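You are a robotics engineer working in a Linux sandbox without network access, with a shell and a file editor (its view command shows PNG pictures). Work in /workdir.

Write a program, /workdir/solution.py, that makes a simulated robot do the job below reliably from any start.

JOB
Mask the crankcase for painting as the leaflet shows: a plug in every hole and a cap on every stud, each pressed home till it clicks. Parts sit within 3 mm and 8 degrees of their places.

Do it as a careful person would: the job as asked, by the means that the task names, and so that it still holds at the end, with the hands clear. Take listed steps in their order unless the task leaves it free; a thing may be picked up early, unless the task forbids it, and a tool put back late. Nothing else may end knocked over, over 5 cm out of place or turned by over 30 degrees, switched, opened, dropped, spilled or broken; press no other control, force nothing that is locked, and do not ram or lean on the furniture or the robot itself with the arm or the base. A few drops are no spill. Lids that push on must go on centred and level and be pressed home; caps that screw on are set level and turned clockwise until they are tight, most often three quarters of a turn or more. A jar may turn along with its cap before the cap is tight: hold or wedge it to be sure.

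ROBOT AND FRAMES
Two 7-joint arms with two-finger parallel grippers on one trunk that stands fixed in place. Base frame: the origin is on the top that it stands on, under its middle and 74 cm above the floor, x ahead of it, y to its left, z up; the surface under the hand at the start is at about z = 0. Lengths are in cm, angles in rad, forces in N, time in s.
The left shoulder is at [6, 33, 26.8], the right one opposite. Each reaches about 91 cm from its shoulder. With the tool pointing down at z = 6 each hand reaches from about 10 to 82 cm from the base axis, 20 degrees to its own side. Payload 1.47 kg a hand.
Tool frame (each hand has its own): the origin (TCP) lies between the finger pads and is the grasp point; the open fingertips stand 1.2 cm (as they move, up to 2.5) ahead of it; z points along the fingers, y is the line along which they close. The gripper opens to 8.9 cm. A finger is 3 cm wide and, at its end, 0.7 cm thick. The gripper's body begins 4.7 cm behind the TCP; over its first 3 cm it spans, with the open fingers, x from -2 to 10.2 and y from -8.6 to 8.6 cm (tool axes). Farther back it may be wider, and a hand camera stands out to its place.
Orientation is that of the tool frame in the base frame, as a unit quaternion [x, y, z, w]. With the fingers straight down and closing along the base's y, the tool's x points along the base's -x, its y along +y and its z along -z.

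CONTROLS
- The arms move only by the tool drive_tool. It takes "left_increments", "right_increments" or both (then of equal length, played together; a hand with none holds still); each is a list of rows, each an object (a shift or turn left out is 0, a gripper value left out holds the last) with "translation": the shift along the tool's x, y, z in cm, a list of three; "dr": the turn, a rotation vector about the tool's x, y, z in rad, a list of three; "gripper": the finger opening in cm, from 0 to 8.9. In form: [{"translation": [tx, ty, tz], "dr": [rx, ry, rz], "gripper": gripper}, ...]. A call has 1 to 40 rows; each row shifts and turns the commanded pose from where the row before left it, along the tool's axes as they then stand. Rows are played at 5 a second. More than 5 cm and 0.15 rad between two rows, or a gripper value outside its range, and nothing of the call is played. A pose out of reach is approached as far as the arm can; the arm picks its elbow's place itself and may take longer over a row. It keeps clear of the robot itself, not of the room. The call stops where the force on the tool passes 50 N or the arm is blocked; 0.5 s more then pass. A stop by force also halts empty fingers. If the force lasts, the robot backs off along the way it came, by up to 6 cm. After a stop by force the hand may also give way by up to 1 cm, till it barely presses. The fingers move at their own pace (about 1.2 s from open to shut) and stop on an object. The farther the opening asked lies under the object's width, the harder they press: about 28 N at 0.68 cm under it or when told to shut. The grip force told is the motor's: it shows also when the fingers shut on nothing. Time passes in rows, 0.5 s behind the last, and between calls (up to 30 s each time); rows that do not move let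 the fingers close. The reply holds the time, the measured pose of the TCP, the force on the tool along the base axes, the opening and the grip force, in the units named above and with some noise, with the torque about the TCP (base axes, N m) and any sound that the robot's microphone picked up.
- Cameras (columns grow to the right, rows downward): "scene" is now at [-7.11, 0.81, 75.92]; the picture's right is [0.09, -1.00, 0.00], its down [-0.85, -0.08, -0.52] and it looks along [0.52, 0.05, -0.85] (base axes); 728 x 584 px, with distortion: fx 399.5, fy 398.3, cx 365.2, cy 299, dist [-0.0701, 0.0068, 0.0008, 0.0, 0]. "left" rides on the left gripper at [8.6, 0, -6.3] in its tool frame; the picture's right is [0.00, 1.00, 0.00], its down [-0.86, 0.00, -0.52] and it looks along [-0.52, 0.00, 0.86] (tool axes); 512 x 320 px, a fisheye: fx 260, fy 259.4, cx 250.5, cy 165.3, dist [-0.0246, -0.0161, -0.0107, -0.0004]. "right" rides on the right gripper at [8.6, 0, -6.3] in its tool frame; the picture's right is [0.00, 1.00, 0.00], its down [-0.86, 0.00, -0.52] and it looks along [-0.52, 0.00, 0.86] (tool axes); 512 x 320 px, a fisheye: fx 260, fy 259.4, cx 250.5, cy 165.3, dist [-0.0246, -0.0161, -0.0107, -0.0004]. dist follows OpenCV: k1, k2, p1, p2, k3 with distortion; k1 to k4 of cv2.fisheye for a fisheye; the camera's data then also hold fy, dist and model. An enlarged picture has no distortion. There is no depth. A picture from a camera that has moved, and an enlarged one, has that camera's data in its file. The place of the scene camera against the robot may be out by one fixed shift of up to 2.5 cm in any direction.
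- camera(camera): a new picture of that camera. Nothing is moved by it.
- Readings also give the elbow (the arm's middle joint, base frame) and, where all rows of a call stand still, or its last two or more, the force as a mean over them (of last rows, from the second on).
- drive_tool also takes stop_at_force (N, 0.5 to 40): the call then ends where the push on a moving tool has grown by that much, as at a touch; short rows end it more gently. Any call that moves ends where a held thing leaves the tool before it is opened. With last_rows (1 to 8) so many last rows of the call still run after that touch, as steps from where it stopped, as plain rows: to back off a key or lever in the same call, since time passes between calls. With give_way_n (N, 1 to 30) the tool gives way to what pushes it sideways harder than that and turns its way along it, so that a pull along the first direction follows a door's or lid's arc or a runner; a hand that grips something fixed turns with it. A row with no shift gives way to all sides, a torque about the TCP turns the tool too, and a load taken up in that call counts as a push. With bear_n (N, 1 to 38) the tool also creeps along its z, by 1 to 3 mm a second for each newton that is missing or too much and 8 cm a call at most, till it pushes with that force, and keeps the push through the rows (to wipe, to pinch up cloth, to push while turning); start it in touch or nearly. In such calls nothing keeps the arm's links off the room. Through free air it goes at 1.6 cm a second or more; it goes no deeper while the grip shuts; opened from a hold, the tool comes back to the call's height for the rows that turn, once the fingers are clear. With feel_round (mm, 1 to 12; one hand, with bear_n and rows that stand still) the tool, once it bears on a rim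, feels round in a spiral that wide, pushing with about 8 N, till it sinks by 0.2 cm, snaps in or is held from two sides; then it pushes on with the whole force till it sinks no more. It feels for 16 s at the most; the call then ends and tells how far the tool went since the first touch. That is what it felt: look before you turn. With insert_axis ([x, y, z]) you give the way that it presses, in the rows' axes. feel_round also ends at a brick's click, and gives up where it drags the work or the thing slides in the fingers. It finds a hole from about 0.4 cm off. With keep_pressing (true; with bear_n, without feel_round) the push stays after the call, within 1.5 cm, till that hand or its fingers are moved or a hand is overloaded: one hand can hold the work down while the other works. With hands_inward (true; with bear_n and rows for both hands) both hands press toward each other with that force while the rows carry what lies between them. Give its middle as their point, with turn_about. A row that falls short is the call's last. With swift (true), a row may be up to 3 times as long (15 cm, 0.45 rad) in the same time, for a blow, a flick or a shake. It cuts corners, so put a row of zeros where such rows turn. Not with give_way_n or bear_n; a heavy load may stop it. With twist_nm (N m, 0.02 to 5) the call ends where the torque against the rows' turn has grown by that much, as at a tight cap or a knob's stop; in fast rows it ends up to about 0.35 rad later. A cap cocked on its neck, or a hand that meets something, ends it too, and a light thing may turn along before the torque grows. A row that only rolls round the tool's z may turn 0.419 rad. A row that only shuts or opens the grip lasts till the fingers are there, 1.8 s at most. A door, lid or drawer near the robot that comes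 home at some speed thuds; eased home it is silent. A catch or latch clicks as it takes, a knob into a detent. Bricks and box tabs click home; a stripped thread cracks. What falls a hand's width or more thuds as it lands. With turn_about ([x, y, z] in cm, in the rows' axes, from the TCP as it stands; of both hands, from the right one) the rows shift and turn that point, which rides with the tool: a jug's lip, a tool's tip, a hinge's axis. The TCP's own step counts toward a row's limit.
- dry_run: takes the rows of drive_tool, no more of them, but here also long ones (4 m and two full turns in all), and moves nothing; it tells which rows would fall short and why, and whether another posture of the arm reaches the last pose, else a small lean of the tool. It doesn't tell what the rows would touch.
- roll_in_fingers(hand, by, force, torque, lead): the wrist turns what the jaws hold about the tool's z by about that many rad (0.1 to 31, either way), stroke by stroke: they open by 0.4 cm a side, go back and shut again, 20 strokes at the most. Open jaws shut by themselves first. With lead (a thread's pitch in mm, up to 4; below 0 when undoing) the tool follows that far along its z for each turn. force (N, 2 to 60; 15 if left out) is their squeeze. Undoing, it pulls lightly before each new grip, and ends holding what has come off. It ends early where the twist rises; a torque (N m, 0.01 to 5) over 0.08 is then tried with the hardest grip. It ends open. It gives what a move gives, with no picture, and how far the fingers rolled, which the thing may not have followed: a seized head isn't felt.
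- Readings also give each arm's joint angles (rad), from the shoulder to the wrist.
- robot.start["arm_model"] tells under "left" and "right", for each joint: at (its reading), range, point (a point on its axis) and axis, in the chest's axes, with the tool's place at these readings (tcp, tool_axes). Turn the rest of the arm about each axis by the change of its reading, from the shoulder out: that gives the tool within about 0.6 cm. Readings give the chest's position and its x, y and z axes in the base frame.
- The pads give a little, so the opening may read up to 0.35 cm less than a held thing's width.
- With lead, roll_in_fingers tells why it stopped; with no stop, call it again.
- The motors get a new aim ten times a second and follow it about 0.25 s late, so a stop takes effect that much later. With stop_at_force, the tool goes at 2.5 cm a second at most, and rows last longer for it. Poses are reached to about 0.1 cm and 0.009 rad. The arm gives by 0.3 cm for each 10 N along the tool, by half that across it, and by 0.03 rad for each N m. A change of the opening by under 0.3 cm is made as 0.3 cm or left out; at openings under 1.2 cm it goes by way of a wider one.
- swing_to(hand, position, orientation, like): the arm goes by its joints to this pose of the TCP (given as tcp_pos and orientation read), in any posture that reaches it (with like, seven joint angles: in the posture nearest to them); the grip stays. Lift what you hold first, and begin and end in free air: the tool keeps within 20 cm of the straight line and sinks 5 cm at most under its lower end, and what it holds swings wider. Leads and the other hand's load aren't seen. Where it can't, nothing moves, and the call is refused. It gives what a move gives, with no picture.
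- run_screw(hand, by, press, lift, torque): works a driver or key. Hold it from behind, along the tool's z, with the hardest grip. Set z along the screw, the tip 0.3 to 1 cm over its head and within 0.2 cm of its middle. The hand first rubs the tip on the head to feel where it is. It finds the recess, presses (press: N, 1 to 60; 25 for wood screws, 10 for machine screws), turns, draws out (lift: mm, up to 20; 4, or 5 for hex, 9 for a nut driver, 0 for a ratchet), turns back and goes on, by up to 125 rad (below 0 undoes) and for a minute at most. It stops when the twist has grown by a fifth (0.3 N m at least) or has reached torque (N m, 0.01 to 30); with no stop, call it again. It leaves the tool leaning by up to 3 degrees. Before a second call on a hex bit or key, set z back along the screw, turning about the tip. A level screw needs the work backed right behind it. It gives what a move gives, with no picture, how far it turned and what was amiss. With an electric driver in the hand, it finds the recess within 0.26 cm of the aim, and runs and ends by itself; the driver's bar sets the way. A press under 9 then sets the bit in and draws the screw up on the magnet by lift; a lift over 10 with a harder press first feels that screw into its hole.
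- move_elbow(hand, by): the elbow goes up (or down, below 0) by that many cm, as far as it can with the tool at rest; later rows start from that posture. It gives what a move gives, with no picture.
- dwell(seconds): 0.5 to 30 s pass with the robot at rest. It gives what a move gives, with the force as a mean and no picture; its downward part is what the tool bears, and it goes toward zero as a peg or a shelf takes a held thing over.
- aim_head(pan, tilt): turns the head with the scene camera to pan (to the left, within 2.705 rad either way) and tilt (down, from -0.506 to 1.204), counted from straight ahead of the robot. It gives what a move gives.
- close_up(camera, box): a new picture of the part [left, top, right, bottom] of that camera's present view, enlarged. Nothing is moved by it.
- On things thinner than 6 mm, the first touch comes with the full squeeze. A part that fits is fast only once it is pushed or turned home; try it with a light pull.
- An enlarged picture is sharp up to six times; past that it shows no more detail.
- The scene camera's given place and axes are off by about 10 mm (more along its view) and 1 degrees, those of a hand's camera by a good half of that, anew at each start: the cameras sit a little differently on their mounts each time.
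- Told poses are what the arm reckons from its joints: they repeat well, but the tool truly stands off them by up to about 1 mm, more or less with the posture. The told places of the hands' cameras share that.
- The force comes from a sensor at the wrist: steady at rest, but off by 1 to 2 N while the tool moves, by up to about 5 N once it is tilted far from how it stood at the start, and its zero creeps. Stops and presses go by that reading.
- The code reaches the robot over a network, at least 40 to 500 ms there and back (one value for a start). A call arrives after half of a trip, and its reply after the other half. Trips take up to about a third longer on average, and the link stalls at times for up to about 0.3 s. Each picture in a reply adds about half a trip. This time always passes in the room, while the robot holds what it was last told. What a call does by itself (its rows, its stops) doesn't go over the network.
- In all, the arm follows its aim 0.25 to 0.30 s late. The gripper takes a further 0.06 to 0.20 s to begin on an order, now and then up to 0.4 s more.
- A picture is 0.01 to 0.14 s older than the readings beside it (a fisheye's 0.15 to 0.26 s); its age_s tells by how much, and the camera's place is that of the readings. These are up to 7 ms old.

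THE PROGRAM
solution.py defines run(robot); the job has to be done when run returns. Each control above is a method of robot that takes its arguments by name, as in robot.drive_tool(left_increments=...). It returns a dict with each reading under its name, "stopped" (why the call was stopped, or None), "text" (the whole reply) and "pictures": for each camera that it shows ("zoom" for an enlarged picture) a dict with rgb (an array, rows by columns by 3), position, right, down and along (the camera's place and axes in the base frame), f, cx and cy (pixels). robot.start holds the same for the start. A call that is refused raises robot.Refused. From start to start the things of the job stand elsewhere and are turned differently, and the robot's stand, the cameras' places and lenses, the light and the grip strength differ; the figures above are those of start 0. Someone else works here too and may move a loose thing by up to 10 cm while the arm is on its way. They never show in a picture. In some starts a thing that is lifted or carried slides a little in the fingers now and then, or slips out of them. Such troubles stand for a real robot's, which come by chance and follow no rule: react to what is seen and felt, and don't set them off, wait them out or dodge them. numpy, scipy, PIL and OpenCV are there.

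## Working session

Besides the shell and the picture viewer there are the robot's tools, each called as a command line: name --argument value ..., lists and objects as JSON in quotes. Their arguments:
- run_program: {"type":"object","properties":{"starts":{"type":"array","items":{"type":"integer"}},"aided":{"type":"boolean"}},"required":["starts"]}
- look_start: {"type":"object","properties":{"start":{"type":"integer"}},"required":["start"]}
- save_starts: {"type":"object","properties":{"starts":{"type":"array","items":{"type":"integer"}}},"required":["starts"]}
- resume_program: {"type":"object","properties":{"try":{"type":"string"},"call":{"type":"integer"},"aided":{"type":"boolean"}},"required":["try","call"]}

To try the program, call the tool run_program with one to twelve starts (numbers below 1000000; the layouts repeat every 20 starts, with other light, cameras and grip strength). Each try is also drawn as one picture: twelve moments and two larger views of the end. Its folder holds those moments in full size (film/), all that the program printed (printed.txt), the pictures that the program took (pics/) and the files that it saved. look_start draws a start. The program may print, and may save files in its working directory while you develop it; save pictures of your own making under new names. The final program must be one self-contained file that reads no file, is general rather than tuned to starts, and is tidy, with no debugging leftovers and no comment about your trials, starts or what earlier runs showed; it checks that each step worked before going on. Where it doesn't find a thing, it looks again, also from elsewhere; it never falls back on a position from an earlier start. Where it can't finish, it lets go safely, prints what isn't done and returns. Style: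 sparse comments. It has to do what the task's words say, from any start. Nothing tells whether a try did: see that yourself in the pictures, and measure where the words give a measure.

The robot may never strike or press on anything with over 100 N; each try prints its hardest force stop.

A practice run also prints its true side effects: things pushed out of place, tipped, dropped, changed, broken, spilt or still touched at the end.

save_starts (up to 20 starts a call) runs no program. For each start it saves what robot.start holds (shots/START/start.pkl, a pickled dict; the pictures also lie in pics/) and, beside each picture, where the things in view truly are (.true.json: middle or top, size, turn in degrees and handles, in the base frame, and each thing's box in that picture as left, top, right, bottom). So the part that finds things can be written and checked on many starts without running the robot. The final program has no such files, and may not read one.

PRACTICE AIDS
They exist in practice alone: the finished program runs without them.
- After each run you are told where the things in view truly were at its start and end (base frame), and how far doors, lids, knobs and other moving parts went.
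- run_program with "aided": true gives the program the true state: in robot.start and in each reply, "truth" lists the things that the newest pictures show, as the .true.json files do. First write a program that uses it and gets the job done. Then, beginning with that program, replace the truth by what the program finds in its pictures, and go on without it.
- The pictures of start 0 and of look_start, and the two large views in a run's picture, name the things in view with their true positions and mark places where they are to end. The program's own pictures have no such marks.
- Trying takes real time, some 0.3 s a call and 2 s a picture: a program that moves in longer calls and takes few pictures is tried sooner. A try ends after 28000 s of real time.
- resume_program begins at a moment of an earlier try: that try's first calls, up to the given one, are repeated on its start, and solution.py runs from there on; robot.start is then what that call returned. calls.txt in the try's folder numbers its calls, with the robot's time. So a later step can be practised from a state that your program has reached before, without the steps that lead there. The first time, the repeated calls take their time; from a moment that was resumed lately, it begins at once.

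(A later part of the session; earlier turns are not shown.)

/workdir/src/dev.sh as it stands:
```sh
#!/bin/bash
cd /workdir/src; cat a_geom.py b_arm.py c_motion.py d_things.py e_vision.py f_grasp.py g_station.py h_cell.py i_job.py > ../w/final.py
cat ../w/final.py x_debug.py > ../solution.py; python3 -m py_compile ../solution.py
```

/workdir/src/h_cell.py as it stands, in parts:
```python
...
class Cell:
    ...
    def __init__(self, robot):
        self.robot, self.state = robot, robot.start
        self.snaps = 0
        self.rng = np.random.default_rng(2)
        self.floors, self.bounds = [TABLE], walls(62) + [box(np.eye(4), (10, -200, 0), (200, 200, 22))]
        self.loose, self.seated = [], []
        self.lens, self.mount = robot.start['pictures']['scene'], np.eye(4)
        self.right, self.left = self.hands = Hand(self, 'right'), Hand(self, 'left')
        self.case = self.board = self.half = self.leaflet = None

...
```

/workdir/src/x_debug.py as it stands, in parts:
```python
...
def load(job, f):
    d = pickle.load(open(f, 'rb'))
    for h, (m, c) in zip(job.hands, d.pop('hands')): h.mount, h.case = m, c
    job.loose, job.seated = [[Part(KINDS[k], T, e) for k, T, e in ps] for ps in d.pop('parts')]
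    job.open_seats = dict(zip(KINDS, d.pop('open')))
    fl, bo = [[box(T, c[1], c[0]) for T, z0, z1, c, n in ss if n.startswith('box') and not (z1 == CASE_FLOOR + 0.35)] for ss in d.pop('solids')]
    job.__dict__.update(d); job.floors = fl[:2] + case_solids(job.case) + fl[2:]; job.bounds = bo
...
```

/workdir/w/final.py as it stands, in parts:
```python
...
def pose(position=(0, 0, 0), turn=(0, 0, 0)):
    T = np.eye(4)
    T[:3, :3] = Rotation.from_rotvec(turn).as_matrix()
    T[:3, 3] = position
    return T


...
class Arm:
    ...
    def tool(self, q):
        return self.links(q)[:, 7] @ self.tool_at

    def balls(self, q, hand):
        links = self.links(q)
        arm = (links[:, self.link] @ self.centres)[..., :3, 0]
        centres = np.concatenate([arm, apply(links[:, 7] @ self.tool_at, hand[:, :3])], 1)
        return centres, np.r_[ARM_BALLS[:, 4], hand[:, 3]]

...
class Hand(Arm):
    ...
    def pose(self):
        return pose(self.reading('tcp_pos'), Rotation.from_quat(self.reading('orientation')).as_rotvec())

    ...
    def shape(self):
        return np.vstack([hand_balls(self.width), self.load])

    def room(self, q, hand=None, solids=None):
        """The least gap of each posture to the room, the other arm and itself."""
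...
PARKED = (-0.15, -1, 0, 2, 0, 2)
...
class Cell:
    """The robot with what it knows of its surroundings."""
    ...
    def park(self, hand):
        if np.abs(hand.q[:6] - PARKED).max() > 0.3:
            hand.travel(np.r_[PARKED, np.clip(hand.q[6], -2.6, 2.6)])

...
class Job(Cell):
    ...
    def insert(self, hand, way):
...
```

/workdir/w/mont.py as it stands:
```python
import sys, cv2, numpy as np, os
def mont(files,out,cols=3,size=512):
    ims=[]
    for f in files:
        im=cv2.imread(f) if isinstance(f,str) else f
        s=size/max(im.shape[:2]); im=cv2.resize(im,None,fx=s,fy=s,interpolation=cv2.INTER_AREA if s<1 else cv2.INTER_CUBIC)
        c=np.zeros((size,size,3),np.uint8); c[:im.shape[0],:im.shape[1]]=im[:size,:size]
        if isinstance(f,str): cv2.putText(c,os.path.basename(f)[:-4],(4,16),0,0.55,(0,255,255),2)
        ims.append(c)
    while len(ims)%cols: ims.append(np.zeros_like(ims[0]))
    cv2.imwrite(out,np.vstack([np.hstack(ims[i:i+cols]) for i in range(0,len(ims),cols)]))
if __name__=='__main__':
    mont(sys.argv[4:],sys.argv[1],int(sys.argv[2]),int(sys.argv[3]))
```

```bash
cd /workdir/w; cat > mock.py <<'E'
import sys,pickle,time
sys.path.insert(0,'/workdir/w')
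from final import *
np.set_printoptions(precision=2,suppress=True,linewidth=220)
class Mock:
    class Refused(Exception): pass
    def __init__(s,n):
        s.start=pickle.load(open(f'/workdir/shots/{n}/start.pkl','rb')); s.s=dict(s.start); s.n=0
    def camera(s,camera): return s.start
    def swing_to(s,hand,position,orientation,like):
        s.n+=1; s.s=dict(s.s); s.s.update({hand+'_tcp_pos':position,hand+'_orientation':orientation,hand+'_joint angles':like}); return s.s
E
cat > t7.py <<'E'
from mock import *
for n in range(20):
    J=Cell(Mock(n)); out=[]
    for h in J.hands:
        h.job.state[h.side+'_grip_width']=5
    for h in J.hands:
        q=np.r_[PARKED,np.clip(h.q[6],-2.6,2.6)]
        out+=[h.pose[:3,3],h.room(np.array([h.q,q]))]
        t=time.time()
        try: J.park(h); out+=[J.robot.n,round(time.time()-t,1)]
        except Trouble as e: out+=[e]
    print(n,*out)
print(h.pose)
E
python3 t7.py
```

```text
0 [46.2  -2.45 36.41] [ 3.   -0.09] no free way [37.43 38.15 32.36] [-0.89 -0.09] no free way
1 [ 42.18 -19.12  28.87] [-8.59 -0.09] 4 0.1 [36.37 14.59 33.6 ] [-5.57 -0.09] 7 0.1
2 [ 43.83 -14.81  28.66] [-3.9  -0.08] no free way [34.5  18.49 34.93] [-7.16 -0.08] 4 0.1
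3 [38.78 -5.56 32.11] [ 3.   -0.12] no free way [46.99 42.56 27.17] [-3.5  -0.12] 2 0.0
4 [ 42.32 -18.72  27.69] [-8.27 -0.11] 4 0.1 [35.58 16.21 34.  ] [-7.  -0.1] 8 0.1
5 [38.24 -8.31 35.8 ] [ 1.3 -0.1] no free way [35.39 29.78 31.9 ] [-10.67  -0.1 ] 2 0.0
6 [38.83 -5.15 31.78] [ 3.  -0.1] no free way [38.71 25.39 35.61] [-12.1   -0.09] 5 0.1
7 [37.99 -9.35 31.17] [ 0.04 -0.11] no free way [39.36 24.38 32.2 ] [-7.26 -0.1 ] 4 0.1
8 [ 37.82 -10.23  31.23] [-0.5 -0.1] no free way [41.23 20.91 28.17] [-0.12 -0.09] no free way
9 [ 33.53 -20.23  34.71] [-10.41  -0.12] 4 0.1 [43.42 16.01 25.73] [-1.43 -0.11] no free way
10 [45.86 -6.12 25.94] [ 1.33 -0.11] no free way [37.41 27.37 32.9 ] [-11.22  -0.11] 4 0.1
11 [45.46 -8.76 27.87] [ 3.  -0.1] no free way [36.49 28.45 35.24] [-10.69  -0.09] 2 0.0
12 [38.94 -4.17 32.74] [ 3.   -0.11] 4 0.1 [42.02 48.14 29.88] [-10.38  -0.1 ] 6 0.0
13 [ 37.53 -11.11  35.77] [-1.08 -0.1 ] no free way [35.07 17.39 33.99] [-4.98 -0.1 ] 4 0.1
14 [ 43.78 -14.96  27.76] [-4.03 -0.1 ] no free way [41.91 19.56 27.55] [-1.8  -0.09] no free way
15 [ 43.59 -15.53  26.41] [-4.64 -0.09] no free way [34.13 19.14 34.58] [-9.57 -0.08] 4 0.1
16 [38.13 -8.78 28.61] [ 0.98 -0.12] no free way [51.23 35.67 26.31] [ 1.59 -0.12] no free way
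17 [ 37.69 -10.62  35.23] [-0.83 -0.1 ] no free way [40.92 21.61 28.24] [-3.07 -0.1 ] 4 0.1
18 [57.84 -5.54 26.37] [-2.04 -0.09] no free way [38.59 25.53 28.82] [-9.44 -0.08] 4 0.1
19 [ 44.07 -14.04  27.22] [-2.84 -0.11] no free way [35.4  16.72 34.3 ] [-5.92 -0.1 ] 4 0.1
[[-0.68 -0.72  0.14 19.65]
 [-0.73  0.69  0.02 35.08]
 [-0.11 -0.09 -0.99 48.72]
 [ 0.    0.    0.    1.  ]]
```

```bash
cd /workdir/w; cat > t8.py <<'E'
from mock import *
J=Cell(Mock(0)); h=J.right
for q1 in (-.3,-.15,0,.1):
    q=np.array([[q1,-1,0,2,0,2,0]]); c,r=h.balls(q,h.shape())
    print(q1,h.room(q),h.room(q,solids=[]),(c[0,:,1]-r).min(),(c[0,:,1]+r).max(),(c[0,:,0]-r).min(),h.tool(q)[0,:3,3])
E
python3 t8.py; python3 mont.py m.png 2 600 ../runs/012_start6/film/*0.png 2>/dev/null; ls ../runs/012_start6/film
```

```text
-0.3 [-0.57] [3.] -45.65535394658925 -17.24563145759556 -22.536561912889812 [ 19.18 -37.06  48.73]
-0.15 [-0.09] [3.] -44.049211413910406 -18.408534204361757 -22.28719911517133 [ 19.65 -35.04  48.73]
0 [0.56] [3.] -45.371248701574046 -19.77000000733555 -21.5308010988794 [ 19.8  -32.98  48.73]
0.1 [-0.52] [3.] -47.51621549830213 -19.807484644373705 -21.469022672000456 [ 19.74 -31.6   48.73]
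00_0s.png
01_19s.png
02_30s.png
03_50s.png
04_62s.png
05_79s.png
06_90s.png
07_111s.png
08_127s.png
09_153s.png
10_171s.png
11_200s.png
```

```bash
cd /workdir/src; sed -i 's/(10, -200, 0), (200, 200, 22)/(20, -200, 0), (200, 200, 20)/' h_cell.py; ./dev.sh; cd ../w; python3 t7.py | cut -c1-150
```

```text
0 [46.2  -2.45 36.41] [3. 3.] 3 0.0 [37.43 38.15 32.36] [-0.45  3.  ] 5 0.0
1 [ 42.18 -19.12  28.87] [-8.59  3.  ] 5 0.1 [36.37 14.59 33.6 ] [-5.57  3.  ] 9 0.2
2 [ 43.83 -14.81  28.66] [-3.9  3. ] 6 0.2 [34.5  18.49 34.93] [-7.16  3.  ] 10 0.1
3 [38.78 -5.56 32.11] [3. 3.] 4 0.1 [46.99 42.56 27.17] [-4.86  3.  ] 6 0.0
4 [ 42.32 -18.72  27.69] [-8.27  3.  ] 5 0.1 [35.58 16.21 34.  ] [-7.  3.] 9 0.1
5 [38.24 -8.31 35.8 ] [1.3 3. ] 4 0.1 [35.39 29.78 31.9 ] [-10.67   3.  ] 6 0.0
6 [38.83 -5.15 31.78] [3. 3.] 4 0.1 [38.71 25.39 35.61] [-12.1   3. ] 10 0.1
7 [37.99 -9.35 31.17] [0.04 3.  ] 5 0.1 [39.36 24.38 32.2 ] [-7.26  3.  ] 9 0.1
8 [ 37.82 -10.23  31.23] [-0.5  3. ] 5 0.1 [41.23 20.91 28.17] [-0.12  3.  ] 9 0.1
9 [ 33.53 -20.23  34.71] [-10.41   3.  ] 4 0.1 [43.42 16.01 25.73] [-1.43  3.  ] 9 0.1
10 [45.86 -6.12 25.94] [3. 3.] 5 0.0 [37.41 27.37 32.9 ] [-11.22   3.  ] 10 0.1
11 [45.46 -8.76 27.87] [3. 3.] 4 0.0 [36.49 28.45 35.24] [-10.69   3.  ] 6 0.0
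12 [38.94 -4.17 32.74] [3. 3.] 4 0.1 [42.02 48.14 29.88] [-10.38   3.  ] 6 0.0
13 [ 37.53 -11.11  35.77] [-1.08  3.  ] 4 0.1 [35.07 17.39 33.99] [-4.98  3.  ] 8 0.1
14 [ 43.78 -14.96  27.76] [-4.03  3.  ] 6 0.1 [41.91 19.56 27.55] [-1.8  3. ] 12 0.1
15 [ 43.59 -15.53  26.41] [-4.64  3.  ] 8 0.2 [34.13 19.14 34.58] [-9.57  3.  ] 12 0.1
16 [38.13 -8.78 28.61] [0.98 3.  ] 4 0.1 [51.23 35.67 26.31] [2.13 3.  ] no free way
17 [ 37.69 -10.62  35.23] [-0.83  3.  ] 5 0.1 [40.92 21.61 28.24] [-3.07  3.  ] 9 0.1
18 [57.84 -5.54 26.37] [-2.04  3.  ] 3 0.0 [38.59 25.53 28.82] [-9.44  3.  ] 7 0.1
19 [ 44.07 -14.04  27.22] [-2.84  3.  ] 6 0.2 [35.4  16.72 34.3 ] [-5.92  3.  ] 10 0.1
[[-0.68 -0.72  0.14 19.65]
 [-0.73  0.69  0.02 35.08]
 [-0.11 -0.09 -0.99 48.72]
 [ 0.    0.    0.    1.  ]]
```

run_program --starts '[0]' --aided true

```text
start 0: the program ran to its end; ended at 431 s after 290 calls; force stops 0; side effects: none; picture: runs/014_start0/film.png
truly, at the start (base frame, cm): small plug middle [50.5, 29.2, 1.9], turned -125.0 degrees; small plug middle [40.6, 19.2, 1.9], turned 118.0 degrees; small plug middle [43.2, 38.2, 1.9], turned -157.0 degrees; small plug middle [37.0, 23.5, 2.6], turned -90.0 degrees; small plug middle [46.2, 31.9, 1.9], turned -145.0 degrees; small plug middle [50.3, 16.7, 1.9], turned -66.0 degrees; small plug middle [49.9, 38.6, 1.9], turned -172.0 degrees; small plug middle [48.6, 10.5, 1.9], turned 145.0 degrees; medium plug middle [41.2, 32.7, 2.6], turned 59.0 degrees; medium plug middle [33.2, 38.5, 2.6], turned 61.0 degrees; large plug middle [35.4, -14.2, 2.6], turned -80.0 degrees; large plug middle [31.5, -20.9, 2.6], turned -46.0 degrees; wide plug middle [39.3, -34.5, 2.1], turned 37.0 degrees; stud cap middle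 [50.3, -7.3, 1.9], turned -113.0 degrees; stud cap middle [42.6, -26.2, 1.9], turned 166.0 degrees; stud cap middle [48.9, 5.0, 1.9], turned 128.0 degrees
truly, at the end (base frame, cm): small plug middle [50.5, 29.2, 1.9], turned -125.0 degrees; small plug middle [33.7, 15.3, 5.2], turned 146.0 degrees; small plug middle [43.2, 38.2, 1.9], turned -157.0 degrees; small plug middle [37.0, 23.5, 2.6], turned -90.0 degrees; small plug middle [46.2, 31.9, 1.9], turned -145.0 degrees; small plug middle [34.6, -9.4, 5.2], turned -5.0 degrees; small plug middle [49.9, 38.6, 1.9], turned -172.0 degrees; small plug middle [40.5, -9.4, 5.2], turned -19.0 degrees; medium plug middle [41.2, 32.7, 2.6], turned 59.0 degrees; medium plug middle [33.2, 38.5, 2.6], turned 61.0 degrees; large plug middle [35.4, -14.2, 2.6], turned -80.0 degrees; large plug middle [31.5, -20.9, 2.6], turned -46.0 degrees; wide plug middle [39.4, -34.5, 2.1], turned 37.0 degrees; stud cap middle [50.3, -7.3, 1.9], turned -113.0 degrees; stud cap middle [42.6, -26.2, 1.9], turned 166.0 degrees; stud cap middle [48.9, 5.0, 1.9], turned 128.0 degrees
seated small plug 1
seated small plug 1
seated small plug 1
```

```bash
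cd /workdir/runs/014_start0; grep -v travel log.txt | cut -c1-260
```

```text
[3 3]   drive r 2 {} [46.2  -2.44 36.4 ] F [ 0.1 -0.1  0. ] w 5.0 0.0  ["right joints allow a turn about the tool's z of: [5.585, -0.524]"]
[7 6]   drive l 2 {} [37.43 38.18 32.34] F [-0.1 -0.1  0. ] w 5.0 0.1  ["left joints allow a turn about the tool's z of: [6.283, -1.396]"]
[37 27] calibrated right [37.5   8.57  0.  ] [ 0.    0.   -0.03] [-0.18 -0.46  0.55] 2.1s
[73 52] calibrated left [37.58  8.63  0.  ] [0.   0.   0.26] [-0.19  0.15  0.06] 2.4s
[73 52] set up [36.3   2.97] [16.28 36.08] [0.13 0.49 1.39] [39.14 25.54  0.  ] 6.4s
[73 52] ==== fill small plug clock 107.0
[76 54] survey 0.2s st(42.4,-26.1) st(32.6,-32.1) st(50.2,-7.3) st(48.9,5.0) sm(49.7,38.7) sm(43.2,38.0) la(31.6,-21.0) sm(46.0,32.0) sm(50.2,29.2) la(35.5,-14.2) wi(39.7,-34.5) sm(40.3,19.1) sm(50.4,16.7) me(33.5,38.8) me(41.5,32.9) sm(37.1,23.5) sm(48.5,10.5
[84 60] inspect right [48.5  10.47  2.1 ] 0.7s 
      small plug [48.59 10.52  1.9 ] tilt 90 az 56 e 0.008 | dtrue [-0.01  0.02  0.  ] tilt 90 
      stud cap [48.93  4.96  1.95] tilt 90 az 41 e 0.014 | dtrue [ 0.03 -0.04  0.05] tilt 89
[84 60] plan 0.0s none
[84 61] plan 0.5s 
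      cost 1.19 ang 90 G [-0.75  0.    1.96] w 1.4/2.6 tool [48.32 10.1   3.86] z [-0.01  0.   -1.  ] q [ 0.59  0.62  0.25  1.62 -0.17  0.92 -0.07] 
      cost 0.77 ang 90 G [-0.75  0.    1.96] w 1.4/2.6 tool [ 47.78 -15.03   3.86] z [ 0.  0. -1.] q [ 0.16  0.18  0.25  2.28 -0.07  0.68 -1.64]
[85 62]   drive r 2 {} [51.83  2.64 12.24] F [-0.3  0.3 -0.1] w 2.59 0.1  ["right joints allow a turn about the tool's z of: [4.538, -2.618]"]
[88 64]   single fit small plug [48.58 10.45  1.9 ] tilt 90 az 56 e 0.008 | dtrue [-0.02 -0.05  0.  ] tilt 90 moved [-0.01 -0.07  0.  ]
[89 64]   drive r 2 {'stop_at_force': 8} [48.29 10.02  5.82] F [ 0.2  0.  -0.1] w 2.59 0.0  ["right joints allow a turn about the tool's z of: [3.665, -3.316]"]
[90 65]   drive r 7 {'stop_at_force': 5} [48.32 10.05  3.88] F [-0.3  0.2 -0.2] w 2.59 0.1  ["right joints allow a turn about the tool's z of: [3.665, -3.316]"]
[91 66]   drive r 2 {} [48.32 10.05  3.87] F [-0.2  0.1 -0.2] w 1.33 18.0  ["right joints allow a turn about the tool's z of: [3.665, -3.316]"]
[92 67]   drive r 3 {} [48.28 10.    7.86] F [ 0.   0.1 -0.4] w 1.33 18.3  ["right joints allow a turn about the tool's z of: [3.665, -3.316]"]
[96 71]   drive r 3 {'stop_at_force': 5} [ 47.71 -15.07   4.81] F [ 0.   0.  -0.4] w 1.33 17.2  ["right joints allow a turn about the tool's z of: [5.411, -2.094]"]
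[97 73]   drive r 12 {'stop_at_force': 3} [ 47.79 -15.04   3.85] F [-0.1 -0.2  0.2] w 1.33 17.6 stopped in row 12 (right hand): the force on the tool changed by as much as was asked; the commanded pose now lies on the row's line, as far along as the tool got [
[98 74]   drive r 2 {} [ 47.79 -15.04   3.84] F [ 0.2 -0.1 -0.4] w 2.63 0.0  ["right joints allow a turn about the tool's z of: [5.411, -2.094]"]
[99 75]   drive r 2 {} [ 47.75 -15.04   5.85] F [-0.1  0.4 -0.4] w 2.63 0.1  ["right joints allow a turn about the tool's z of: [4.887, -2.094]"]
[100 75]   drive r 2 {} [ 47.71 -15.04   8.34] F [ 0.  -0.3 -0.4] w 2.63 0.0  ["right joints allow a turn about the tool's z of: [4.887, -1.396]"]
[106 79] inspect right [ 47.56 -14.63   1.88] 0.7s 
      small plug [ 47.52 -14.61   1.9 ] tilt 90 az 120 e 0.021 | dtrue [ 0.02 -0.01  0.  ] tilt 90
[106 80] plan 0.8s 
      cost 3.09 ang 30 G [-1.43  0.    1.61] w 1.4/2.6 tool [ 48.49 -16.27   3.94] z [-0.43  0.75 -0.5 ] q [-0.24  0.6   0.25  1.89  0.73  1.38 -2.5 ] 
      cost 0.46 ang 30 G [-1.43  0.    1.61] w 1.4/2.6 tool [ 42.21 -10.44   7.08] z [-0.43  0.25 -0.87] q [0.12 0.26 0.25 2.07 0.37 1.18 0.69]
[107 81]   drive r 2 {} [ 47.55 -13.62   9.46] F [ 0.1  0.2 -0.5] w 2.63 0.0  ["right joints allow a turn about the tool's z of: [4.189, -2.618]"]
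[111 83]   single fit small plug [ 47.44 -14.52   1.9 ] tilt 90 az 120 e 0.008 | dtrue [-0.06  0.08  0.  ] tilt 90 moved [-0.08  0.08  0.  ]
[112 84]   drive r 2 {'stop_at_force': 8} [ 48.4  -16.19   5.94] F [-0.2  0.2 -0.4] w 2.63 0.0  ["right joints allow a turn about the tool's z of: [5.76, -1.571]"]
[113 84]   drive r 7 {'stop_at_force': 5} [ 48.41 -16.23   3.95] F [ 0.1  0.2 -0.3] w 2.63 0.0  ["right joints allow a turn about the tool's z of: [5.76, -1.571]"]
[114 85]   drive r 2 {} [ 48.41 -16.23   3.95] F [ 0.   0.1 -0.2] w 1.33 21.5  ["right joints allow a turn about the tool's z of: [5.76, -1.571]"]
[115 86]   drive r 3 {} [ 48.41 -16.24   7.97] F [-0.5 -0.7  0. ] w 1.33 21.3  ["right joints allow a turn about the tool's z of: [5.76, -1.745]"]
[119 91]   single fit small plug [40.45 -9.45  9.81] tilt 0 az -114 e 0.034 | dtrue [ 0.05 -0.05  0.11] tilt 0 moved [ 0.03 -0.02  0.19]
[119 91] in hand small plug [40.45 -9.45  9.81] tilt 0 az -114 e 0.034 | dtrue [ 0.05 -0.05  0.11] tilt 0 
       expected small plug [40.41 -9.43  9.61] tilt 0 az -73 e None | dtrue [ 0.01 -0.03 -0.09] tilt 0 change [-0.06  0.   -0.19]
[120 92]   drive r 3 {'stop_at_force': 8} [ 42.15 -10.47   8.44] F [ 0.   0.  -0.4] w 1.33 21.1  ["right joints allow a turn about the tool's z of: [2.443, -4.712]"]
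[121 93]   drive r 1 {'stop_at_force': 8} [ 42.25 -10.46   8.43] F [-0.4  0.2  0.1] w 1.33 21.3  ["right joints allow a turn about the tool's z of: [2.443, -4.712]"]
[122 96]   drive r 15 {'stop_at_force': 6} [ 42.25 -10.38   7.15] F [-0.1 -0.1  0.3] w 1.37 22.4 stopped in row 15 (right hand): the force on the tool changed by as much as was asked; the commanded pose now lies on the row's line, as far along as the tool got 
[123 97]   drive r 1 {} [ 42.27 -10.37   7.14] F [-1.3 -0.7  4.3] w 1.37 23.0  ["right joints allow a turn about the tool's z of: [2.443, -4.712]"]
[124 98]   drive r 1 {} [ 42.28 -10.36   7.12] F [-3.3 -2.   9.6] w 1.37 22.2  ["right joints allow a turn about the tool's z of: [2.443, -4.712]"]
[125 99]   drive r 1 {} [ 42.29 -10.36   7.11] F [-3.5 -2.4 13.7] w 1.37 22.0  ["right joints allow a turn about the tool's z of: [2.443, -4.712]"]
[126 100]   drive r 1 {} [ 42.3  -10.35   7.1 ] F [-4.4 -2.9 16.2] w 1.37 22.5  ["right joints allow a turn about the tool's z of: [2.443, -4.712]"]
[127 101]   drive r 1 {} [ 42.27 -10.38   6.94] F [-5.9 -4.1 19.3] w 1.37 22.5  ["right joints allow a turn about the tool's z of: [2.443, -4.712]", 'heard: snap']
[128 103]   drive r 2 {} [ 42.26 -10.39   6.93] F [-0.1  0.3  0.2] w 2.55 0.1  ["right joints allow a turn about the tool's z of: [2.443, -4.712]"]
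[129 103]   drive r 2 {} [ 42.26 -10.4    8.14] F [-0.2  0.2 -0.7] w 2.59 0.2  ["right joints allow a turn about the tool's z of: [2.443, -4.712]"]
[130 104]   drive r 2 {} [ 42.24 -10.42  10.68] F [ 0.1  0.4 -0.7] w 2.55 0.1  ["right joints allow a turn about the tool's z of: [2.443, -4.712]"]
[130 104] ==== fill small plug clock 189.9
[136 108] survey 0.2s st(42.5,-26.1) st(32.6,-32.1) st(50.2,-7.3) st(48.9,5.0) sm(49.7,38.7) sm(43.2,38.0) la(31.6,-21.0) sm(50.2,29.2) wi(39.7,-34.5) sm(46.0,32.0) la(35.5,-14.2) sm(40.3,19.1) sm(50.4,16.7) me(33.5,38.8) me(41.5,32.9) sm(37.1,23.5)
[144 114] inspect left [50.43 16.73  2.1 ] 0.8s 
      small plug [50.34 16.72  1.9 ] tilt 90 az -155 e 0.016 | dtrue [0.04 0.02 0.  ] tilt 90
[144 114] plan 0.0s none
[144 114] plan 0.6s 
      cost 0.62 ang 90 G [-0.75  0.    1.96] w 1.4/2.6 tool [50.79 16.92  3.86] z [-0.  0. -1.] q [ 0.1   0.24  0.25  2.2  -0.1   0.71 -2.3 ] 
      cost 1.76 ang 90 G [-0.75  0.    1.96] w 1.4/2.6 tool [ 25.03 -14.1    3.86] z [ 0.  0. -1.] q [ 0.95  0.33  0.25  2.07 -0.12  0.75 -0.3 ]
[145 115]   drive l 2 {} [46.46 23.32 10.67] F [ 0.1 -0.4 -0.5] w 2.59 0.1  ["left joints allow a turn about the tool's z of: [3.142, -2.793]"]
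[149 117]   single fit small plug [50.39 16.77  1.9 ] tilt 90 az -155 e 0.005 | dtrue [0.09 0.07 0.  ] tilt 90 moved [0.06 0.05 0.  ]
[150 118]   drive l 2 {'stop_at_force': 8} [50.86 16.98  5.87] F [-0.1 -0.3 -0.5] w 2.59 0.0  ["left joints allow a turn about the tool's z of: [1.396, -6.109]"]
[151 119]   drive l 7 {'stop_at_force': 5} [50.87 16.93  3.82] F [-0.1 -0.3 -0.4] w 2.59 0.1  ["left joints allow a turn about the tool's z of: [1.396, -6.109]"]
[152 120]   drive l 2 {} [50.88 16.93  3.83] F [ 0.  -0.3 -0.5] w 1.33 23.1  ["left joints allow a turn about the tool's z of: [1.396, -6.109]"]
[153 121]   drive l 3 {} [50.83 16.94  7.81] F [ 0.1 -0.3 -0.6] w 1.33 22.4  ["left joints allow a turn about the tool's z of: [0.873, -5.585]"]
[157 125]   drive l 3 {'stop_at_force': 5} [ 25.   -14.11   4.8 ] F [-0.1 -0.3 -0.3] w 1.33 22.3  ["left joints allow a turn about the tool's z of: [3.316, -4.014]"]
[158 128]   drive l 12 {'stop_at_force': 3} [ 24.97 -14.09   3.84] F [-0.1 -0.4 -0.3] w 1.33 22.9 stopped in row 12 (left hand): the force on the tool changed by as much as was asked; the commanded pose now lies on the row's line, as far along as the tool got 
[159 129]   drive l 2 {} [ 24.97 -14.09   3.83] F [-0.1 -0.3 -0.4] w 2.59 0.0  ["left joints allow a turn about the tool's z of: [3.316, -4.014]"]
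[160 129]   drive l 2 {} [ 25.01 -14.1    5.82] F [-0.1 -0.1 -0.6] w 2.59 0.1  ["left joints allow a turn about the tool's z of: [3.316, -4.014]"]
[161 130]   drive l 2 {} [ 24.99 -14.1    8.35] F [ 0.1 -0.2 -0.6] w 2.59 0.1  ["left joints allow a turn about the tool's z of: [3.316, -4.014]"]
[171 136] inspect right [ 24.97 -14.6    1.91] 0.8s 
      small plug [ 24.88 -14.74   1.9 ] tilt 90 az -90 e 0.009 | dtrue [ 0.08 -0.04  0.  ] tilt 90
[171 137] plan 0.7s 
      cost 3.91 ang 30 G [-1.43  0.    1.61] w 1.4/2.6 tool [ 24.9  -12.81   3.94] z [-0.01 -0.87 -0.5 ] q [ 1.38  0.42 -0.25  2.16 -0.3   1.55  2.83] 
      cost 0.46 ang 30 G [-1.43  0.    1.61] w 1.4/2.6 tool [36.51 -9.94  7.08] z [-0.48  0.13 -0.87] q [ 0.7   0.18 -0.25  2.17  0.4   1.24  0.49]
[172 137]   drive r 2 {} [21.64 -6.87 12.13] F [ 0.2  0.  -0.1] w 2.55 0.1  ["right joints allow a turn about the tool's z of: [1.222, -6.283]"]
[176 139]   single fit small plug [ 24.88 -14.82   1.9 ] tilt 90 az -90 e 0.007 | dtrue [ 0.08 -0.12  0.  ] tilt 90 moved [ 0.   -0.08  0.  ]
[177 140]   drive r 2 {'stop_at_force': 8} [ 24.91 -12.95   5.95] F [-0.6  0.1 -0.4] w 2.55 0.0  ["right joints allow a turn about the tool's z of: [0.698, -6.283]"]
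[178 140]   drive r 1 {'stop_at_force': 8} [ 24.87 -12.87   5.97] F [-0.5  0.3 -0.4] w 2.55 0.0  ["right joints allow a turn about the tool's z of: [0.698, -6.283]"]
[179 140]   drive r 1 {'stop_at_force': 8} [ 25.02 -12.83   5.87] F [-0.4 -0.1 -0.6] w 2.55 0.0  ["right joints allow a turn about the tool's z of: [0.698, -6.283]"]
[180 141]   drive r 1 {'stop_at_force': 8} [ 24.9  -12.94   5.95] F [-0.2  0.2 -0.4] w 2.59 0.0  ["right joints allow a turn about the tool's z of: [0.698, -6.283]"]
[181 141]   drive r 7 {'stop_at_force': 5} [ 24.82 -12.92   3.98] F [-0.6 -0.2 -0.5] w 2.55 0.1  ["right joints allow a turn about the tool's z of: [0.698, -6.283]"]
[182 142]   drive r 2 {} [ 24.87 -12.91   3.98] F [-0.5 -0.3 -0.5] w 1.33 18.9  ["right joints allow a turn about the tool's z of: [0.698, -6.283]"]
[183 142]   drive r 3 {} [ 24.87 -12.87   7.92] F [-0.7  0.4 -0.9] w 1.33 18.5  ["right joints allow a turn about the tool's z of: [0.698, -6.283]"]
[188 147]   single fit small plug [34.5  -9.41  9.86] tilt 1 az 128 e 0.026 | dtrue [-0.1  -0.01  0.06] tilt 1 moved [ 0.   -0.    0.22]
[188 147] in hand small plug [34.5  -9.41  9.86] tilt 1 az 128 e 0.026 | dtrue [-0.1  -0.01  0.06] tilt 1 
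       expected small plug [34.5  -9.39  9.65] tilt 0 az 28 e None | dtrue [-0.1   0.01 -0.15] tilt 1 change [-0.11  0.02 -0.18]
[189 148]   drive r 3 {'stop_at_force': 8} [36.52 -9.96  8.36] F [-0.4  0.2  0.3] w 1.33 18.8  ["right joints allow a turn about the tool's z of: [2.618, -3.491]"]
[190 151]   drive r 16 {'stop_at_force': 6} [36.55 -9.93  7.06] F [-1.1 -0.2  5.2] w 1.37 19.8  ["right joints allow a turn about the tool's z of: [2.967, -3.491]"]
[191 152]   drive r 1 {} [36.58 -9.91  7.04] F [-2.6 -1.4 10.9] w 1.37 20.0  ["right joints allow a turn about the tool's z of: [2.967, -3.491]"]
[192 153]   drive r 1 {} [36.58 -9.89  7.03] F [-2.8 -2.  15.3] w 1.37 20.1  ["right joints allow a turn about the tool's z of: [2.967, -3.491]"]
[193 155]   drive r 1 {} [36.58 -9.91  6.91] F [-4.8 -1.6 17.6] w 1.37 19.8  ["right joints allow a turn about the tool's z of: [2.967, -3.491]", 'heard: snap']
[194 156]   drive r 2 {} [36.57 -9.92  6.9 ] F [-0.1  0.3 -0.6] w 2.59 0.1  ["right joints allow a turn about the tool's z of: [2.967, -3.491]"]
[195 156]   drive r 2 {} [36.52 -9.95  8.21] F [-0.2  0.4 -0.8] w 2.59 0.0  ["right joints allow a turn about the tool's z of: [2.618, -3.491]"]
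[196 157]   drive r 2 {} [36.53 -9.96 10.71] F [-0.4  0.1 -0.2] w 2.59 0.1  ["right joints allow a turn about the tool's z of: [2.618, -3.491]"]
[196 157] ==== fill small plug clock 289.2
[202 160] survey 0.2s st(42.5,-26.1) st(32.6,-32.1) st(50.2,-7.3) st(48.9,5.0) sm(49.7,38.7) sm(43.2,38.0) la(31.6,-21.0) wi(39.7,-34.5) sm(50.2,29.2) sm(46.0,32.0) la(35.5,-14.2) sm(40.3,19.1) me(33.5,38.8) me(41.5,32.9) sm(37.1,23.5)
[209 165] inspect left [40.3 19.1  2.1] 0.9s 
      small plug [40.62 19.29  1.9 ] tilt 90 az 28 e 0.017 | dtrue [0.02 0.09 0.  ] tilt 90 
      small plug [37.03 23.54  2.62] tilt 2 az 129 e 0.018 | dtrue [0.03 0.04 0.02] tilt 0
[209 165] plan 0.0s none
[209 166] plan 0.6s 
      cost 2.53 ang -105 G [0.22 0.   2.45] w 1.4/1.9 tool [40.27 19.09  4.21] z [-0.23 -0.12 -0.97] q [ 0.05  0.04  0.25  2.42  0.22  0.89 -2.52] 
      cost 1.60 ang -105 G [0.22 0.   2.45] w 1.4/2.6 tool [24.83  3.05  4.21] z [-0.13 -0.22 -0.97] q [ 0.69 -0.17  0.25  2.71  0.55  0.56 -1.62]
[210 166]   drive l 2 {} [42.78 21.61 11.99] F [ 0.1 -0.2 -0.7] w 1.92 0.1  ["left joints allow a turn about the tool's z of: [0.873, -5.236]"]
[213 167]   single fit small plug [40.67 19.34  1.9 ] tilt 90 az 28 e 0.006 | dtrue [0.07 0.14 0.  ] tilt 90 moved [0.06 0.05 0.  ]
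[214 168]   drive l 2 {'stop_at_force': 8} [40.35 19.05  6.23] F [ 0.1 -0.3 -0.4] w 1.92 0.1  ["left joints allow a turn about the tool's z of: [0.524, -5.585]"]
[215 168]   drive l 1 {'stop_at_force': 8} [40.31 19.16  6.14] F [ 0.1 -0.2 -0.4] w 1.92 0.0  ["left joints allow a turn about the tool's z of: [0.524, -5.585]"]
[216 169]   drive l 8 {'stop_at_force': 5} [40.31 19.13  4.21] F [ 0.1 -0.4 -0.5] w 1.92 0.1  ["left joints allow a turn about the tool's z of: [0.524, -5.585]"]
[217 169]   drive l 2 {} [40.32 19.13  4.21] F [ 0.  -0.5 -0.4] w 1.33 22.4  ["left joints allow a turn about the tool's z of: [0.524, -5.585]"]
[218 170]   drive l 3 {} [40.37 19.12  8.3 ] F [ 0.  -0.3 -0.5] w 1.33 22.2  ["left joints allow a turn about the tool's z of: [0.524, -5.585]"]
[221 174]   drive l 3 {'stop_at_force': 5} [24.87  3.1   5.21] F [ 0.  -0.3 -0.4] w 1.33 22.0  ["left joints allow a turn about the tool's z of: [1.222, -4.712]"]
[222 176]   drive l 12 {'stop_at_force': 3} [24.92  3.09  4.21] F [ 0.1 -0.2 -0.1] w 1.33 22.5 stopped in row 12 (left hand): the force on the tool changed by as much as was asked; the commanded pose now lies on the row's line, as far along as the tool got ["l
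[223 177]   drive l 2 {} [24.81  3.09  4.17] F [ 0.1 -0.3 -0.4] w 2.63 0.1  ["left joints allow a turn about the tool's z of: [1.222, -4.712]"]
[224 178]   drive l 2 {} [24.79  3.1   6.16] F [ 0.3 -0.3 -0.5] w 2.63 0.0  ["left joints allow a turn about the tool's z of: [1.396, -4.712]"]
[225 178]   drive l 2 {} [24.79  3.06  8.72] F [ 0.  -0.5 -0.5] w 2.63 0.0  ["left joints allow a turn about the tool's z of: [1.396, -5.061]"]
[234 184] inspect right [25.12  3.45  1.9 ] 0.9s 
      small plug [25.02  3.33  1.9 ] tilt 90 az 60 e 0.01 | dtrue [0.02 0.03 0.  ] tilt 90
[234 184] plan 0.0s none
[234 185] plan 0.9s 
      cost 0.45 ang 90 G [-0.75  0.    1.96] w 1.4/2.6 tool [24.78  2.89  3.86] z [-0.01  0.   -1.  ] q [0.83 0.04 0.25 2.47 0.   0.64 0.04] 
      cost 0.83 ang 90 G [-0.75  0.    1.96] w 1.4/2.6 tool [ 47.78 -15.03   3.86] z [ 0.  0. -1.] q [ 0.16  0.18  0.25  2.28 -0.07  0.68 -1.64]
[235 185]   drive r 2 {} [24.35  4.15  9.5 ] F [-0.3 -0.1 -0.3] w 2.59 0.1  ["right joints allow a turn about the tool's z of: [4.189, -1.745]"]
[238 187]   single fit small plug [25.03  3.3   1.9 ] tilt 90 az 60 e 0.007 | dtrue [ 0.03 -0.    0.  ] tilt 90 moved [ 0.01 -0.04  0.  ]
[239 187]   drive r 2 {'stop_at_force': 8} [24.83  2.82  5.88] F [-0.3  0.4 -0.3] w 2.59 0.1  ["right joints allow a turn about the tool's z of: [2.967, -3.142]"]
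[240 188]   drive r 8 {'stop_at_force': 5} [24.79  2.84  3.82] F [0.2 0.1 0. ] w 2.59 0.1  ["right joints allow a turn about the tool's z of: [3.142, -3.84]"]
[241 189]   drive r 2 {} [24.79  2.84  3.81] F [ 0.  -0.1 -0.1] w 1.33 18.2  ["right joints allow a turn about the tool's z of: [3.142, -3.84]"]
[242 190]   drive r 3 {} [24.77  2.79  7.85] F [ 0.2  0.3 -0.1] w 1.33 18.4  ["right joints allow a turn about the tool's z of: [2.967, -2.967]"]
[247 194]   drive r 3 {'stop_at_force': 5} [ 47.77 -15.03   4.91] F [ 0.1  0.  -0.3] w 1.33 18.4  ["right joints allow a turn about the tool's z of: [5.411, -2.094]"]
[248 196]   drive r 12 {'stop_at_force': 3} [ 47.79 -15.03   3.77] F [-0.1  0.3  0.4] w 1.33 17.6 stopped in row 12 (right hand): the force on the tool changed by as much as was asked; the commanded pose now lies on the row's line, as far along as the tool got
[249 197]   drive r 2 {} [ 47.79 -15.03   3.77] F [-0.1  0.2  0. ] w 2.63 0.0  ["right joints allow a turn about the tool's z of: [5.411, -2.094]"]
[250 197]   drive r 2 {} [ 47.75 -15.     5.79] F [-0.2  0.1 -0.4] w 2.63 0.1  ["right joints allow a turn about the tool's z of: [4.887, -2.094]"]
[251 198]   drive r 2 {} [ 47.78 -15.02   8.25] F [ 0.   0.3 -0.4] w 2.63 0.0  ["right joints allow a turn about the tool's z of: [4.887, -1.396]"]
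[258 202] inspect right [ 47.54 -14.59   1.86] 0.7s 
      small plug [ 47.56 -14.55   1.9 ] tilt 90 az 120 e 0.014 | dtrue [-0.04  0.05  0.  ] tilt 90
[258 203] plan 0.7s 
      cost 3.38 ang 30 G [-1.43  0.    1.61] w 1.4/2.6 tool [ 48.53 -16.22   3.94] z [-0.43  0.75 -0.5 ] q [-0.24  0.6   0.25  1.89  0.74  1.38 -2.5 ] 
      cost 0.46 ang 30 G [-1.43  0.    1.61] w 1.4/2.6 tool [32.21 16.69  7.08] z [ 0.35 -0.35 -0.87] q [ 1.07  0.62  0.25  1.54 -0.62  1.33 -0.81]
[259 203]   drive r 2 {} [ 48.27 -15.3    9.46] F [ 0.1  0.4 -0.1] w 2.63 0.1  ["right joints allow a turn about the tool's z of: [1.92, -4.363]"]
[265 207]   single fit small plug [ 47.51 -14.46   1.9 ] tilt 90 az 120 e 0.009 | dtrue [-0.09  0.14  0.  ] tilt 90 moved [-0.05  0.1   0.  ]
[266 208]   drive r 2 {'stop_at_force': 8} [ 48.48 -16.12   5.91] F [ 0.   0.  -0.1] w 2.63 0.1  ["right joints allow a turn about the tool's z of: [5.76, -1.571]"]
[267 209]   drive r 7 {'stop_at_force': 5} [ 48.51 -16.14   3.92] F [-0.4  0.1 -0.1] w 2.63 0.0  ["right joints allow a turn about the tool's z of: [5.76, -1.571]"]
[268 210]   drive r 2 {} [ 48.52 -16.13   3.92] F [-0.3  0.4 -0.1] w 1.33 21.0  ["right joints allow a turn about the tool's z of: [5.76, -1.571]"]
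[269 210]   drive r 3 {} [ 48.48 -16.13   7.91] F [-0.3  0.1 -0.2] w 1.33 21.8  ["right joints allow a turn about the tool's z of: [5.76, -1.745]"]
[275 216]   single fit small plug [33.85 15.01  9.66] tilt 5 az 133 e 0.037 | dtrue [ 0.25 -0.19 -0.04] tilt 0 moved [ 0.19 -0.19  0.09]
[275 216] in hand small plug [33.85 15.01  9.66] tilt 5 az 133 e 0.037 | dtrue [ 0.25 -0.19 -0.04] tilt 0 
       expected small plug [33.62 15.24  9.61] tilt 0 az 6 e None | dtrue [ 0.02  0.04 -0.09] tilt 0 change [-0.3   0.    0.12]
[276 217]   drive r 3 {'stop_at_force': 8} [32.18 16.65  8.4 ] F [-0.3  0.3 -0.7] w 1.33 21.8  ["right joints allow a turn about the tool's z of: [4.363, -2.443]"]
[277 218]   drive r 1 {'stop_at_force': 8} [32.19 16.66  8.44] F [-0.1  0.1 -0.7] w 1.33 22.4  ["right joints allow a turn about the tool's z of: [4.363, -2.443]"]
[278 218]   drive r 1 {'stop_at_force': 8} [32.3  16.69  8.37] F [-0.2  0.2 -0.4] w 1.33 21.7  ["right joints allow a turn about the tool's z of: [4.363, -2.443]"]
[279 219]   drive r 1 {'stop_at_force': 8} [32.18 16.68  8.44] F [-0.2  0.  -0.2] w 1.33 22.3  ["right joints allow a turn about the tool's z of: [4.363, -2.443]"]
[280 221]   drive r 15 {'stop_at_force': 6} [32.22 16.75  7.15] F [-0.1 -0.3  0.7] w 1.37 22.4 stopped in row 15 (right hand): the force on the tool changed by as much as was asked; the commanded pose now lies on the row's line, as far along as the tool got ["
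[281 222]   drive r 1 {} [32.22 16.75  7.15] F [-0.2  0.2  3.6] w 1.37 22.5  ["right joints allow a turn about the tool's z of: [4.363, -2.443]"]
[282 223]   drive r 1 {} [32.23 16.77  7.13] F [-1.6 -3.2  7.8] w 1.37 23.4  ["right joints allow a turn about the tool's z of: [4.363, -2.443]"]
[283 224]   drive r 1 {} [32.23 16.77  7.13] F [-2.4 -3.4 10.7] w 1.37 22.5  ["right joints allow a turn about the tool's z of: [4.363, -2.443]"]
[284 225]   drive r 1 {} [32.24 16.78  7.11] F [-3.2 -5.2 14.3] w 1.37 23.1  ["right joints allow a turn about the tool's z of: [4.363, -2.443]"]
[285 226]   drive r 1 {} [32.25 16.79  7.1 ] F [-3.9 -6.1 16.3] w 1.37 22.4  ["right joints allow a turn about the tool's z of: [4.363, -2.443]"]
[286 226]   drive r 1 {} [32.26 16.8   7.07] F [-4.6 -7.6 19.7] w 1.37 22.7  ["right joints allow a turn about the tool's z of: [4.363, -2.443]"]
[287 227]   drive r 1 {} [32.22 16.76  6.89] F [ -5.3 -10.6  21.8] w 1.37 23.0  ["right joints allow a turn about the tool's z of: [4.363, -2.443]", 'heard: snap']
[288 228]   drive r 2 {} [32.22 16.75  6.88] F [ 0.1 -0.4  0.1] w 2.55 0.0  ["right joints allow a turn about the tool's z of: [4.363, -2.443]"]
[289 228]   drive r 2 {} [32.24 16.7   7.72] F [ 0.2 -0.2 -0.3] w 2.55 0.0  ["right joints allow a turn about the tool's z of: [4.363, -2.443]"]
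[290 229]   drive r 2 {} [32.23 16.73 10.22] F [ 0.3 -0.1 -0.6] w 2.55 0.0  ["right joints allow a turn about the tool's z of: [4.363, -2.443]"]
```

View /workdir/runs/014_start0/film.png

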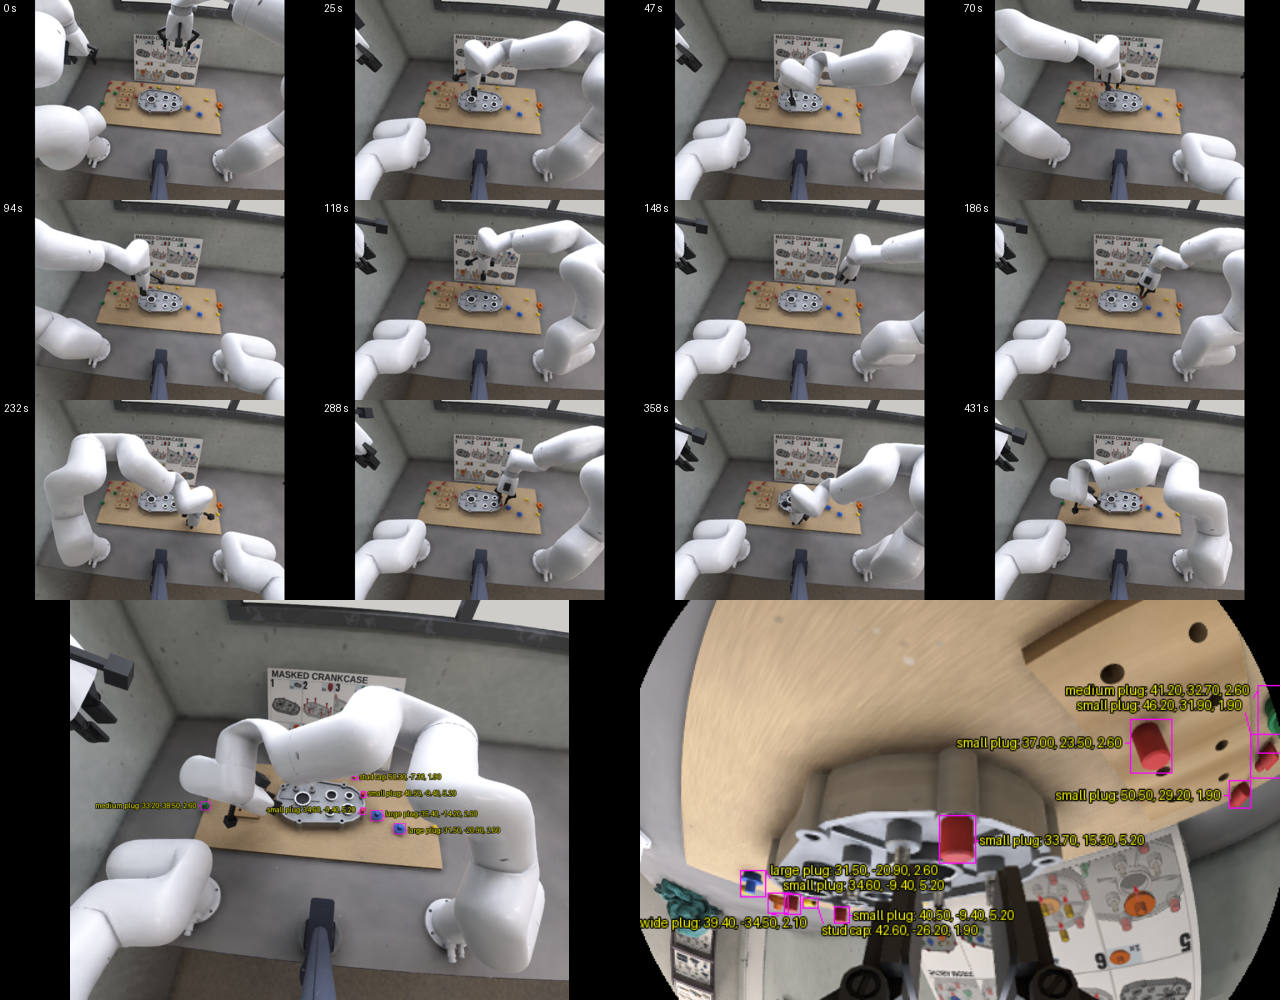

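```bash
cd /workdir/runs/014_start0; grep close_up calls.txt | awk '{print $1}' | cat -n | awk '$2==119||$2==188||$2==275||$2==111||$2==88||$2==213'; ls pics | tail -3; cat pics/040_zoom.json | head -c 600
```

```text
    24	88
    27	111
    28	119
    38	188
    44	213
    51	275
306_zoom.png
317_zoom.json
317_zoom.pngcat: pics/040_zoom.json: No such file or directory
```

```bash
cd /workdir/runs/014_start0; ls pics/*zoom.png > /tmp/z.txt; for i in 24 27 44 28 38 51; do sed -n ${i}p /tmp/z.txt; done > /tmp/z2.txt; cat /tmp/z2.txt; python3 ../../w/mont.py ../../w/m.png 3 420 $(cat /tmp/z2.txt); python3 -c "
import cv2;print(cv2.imread('$(head -1 /tmp/z2.txt)').shape)"; cat $(head -1 /tmp/z2.txt | sed s/png/json/)
```

```text
pics/109_zoom.png
pics/136_zoom.png
pics/250_zoom.png
pics/145_zoom.png
pics/223_zoom.png
pics/317_zoom.png
(512, 512, 3)
{"position": [53.26, 17.15, 14.83], "right": [0.8272, -0.5617, -0.0089], "down": [-0.476, -0.7091, 0.5202], "along": [-0.2986, -0.426, -0.854], "f": 1437.5, "cx": 240.9, "cy": 187.9, "age_s": 0.169}
```

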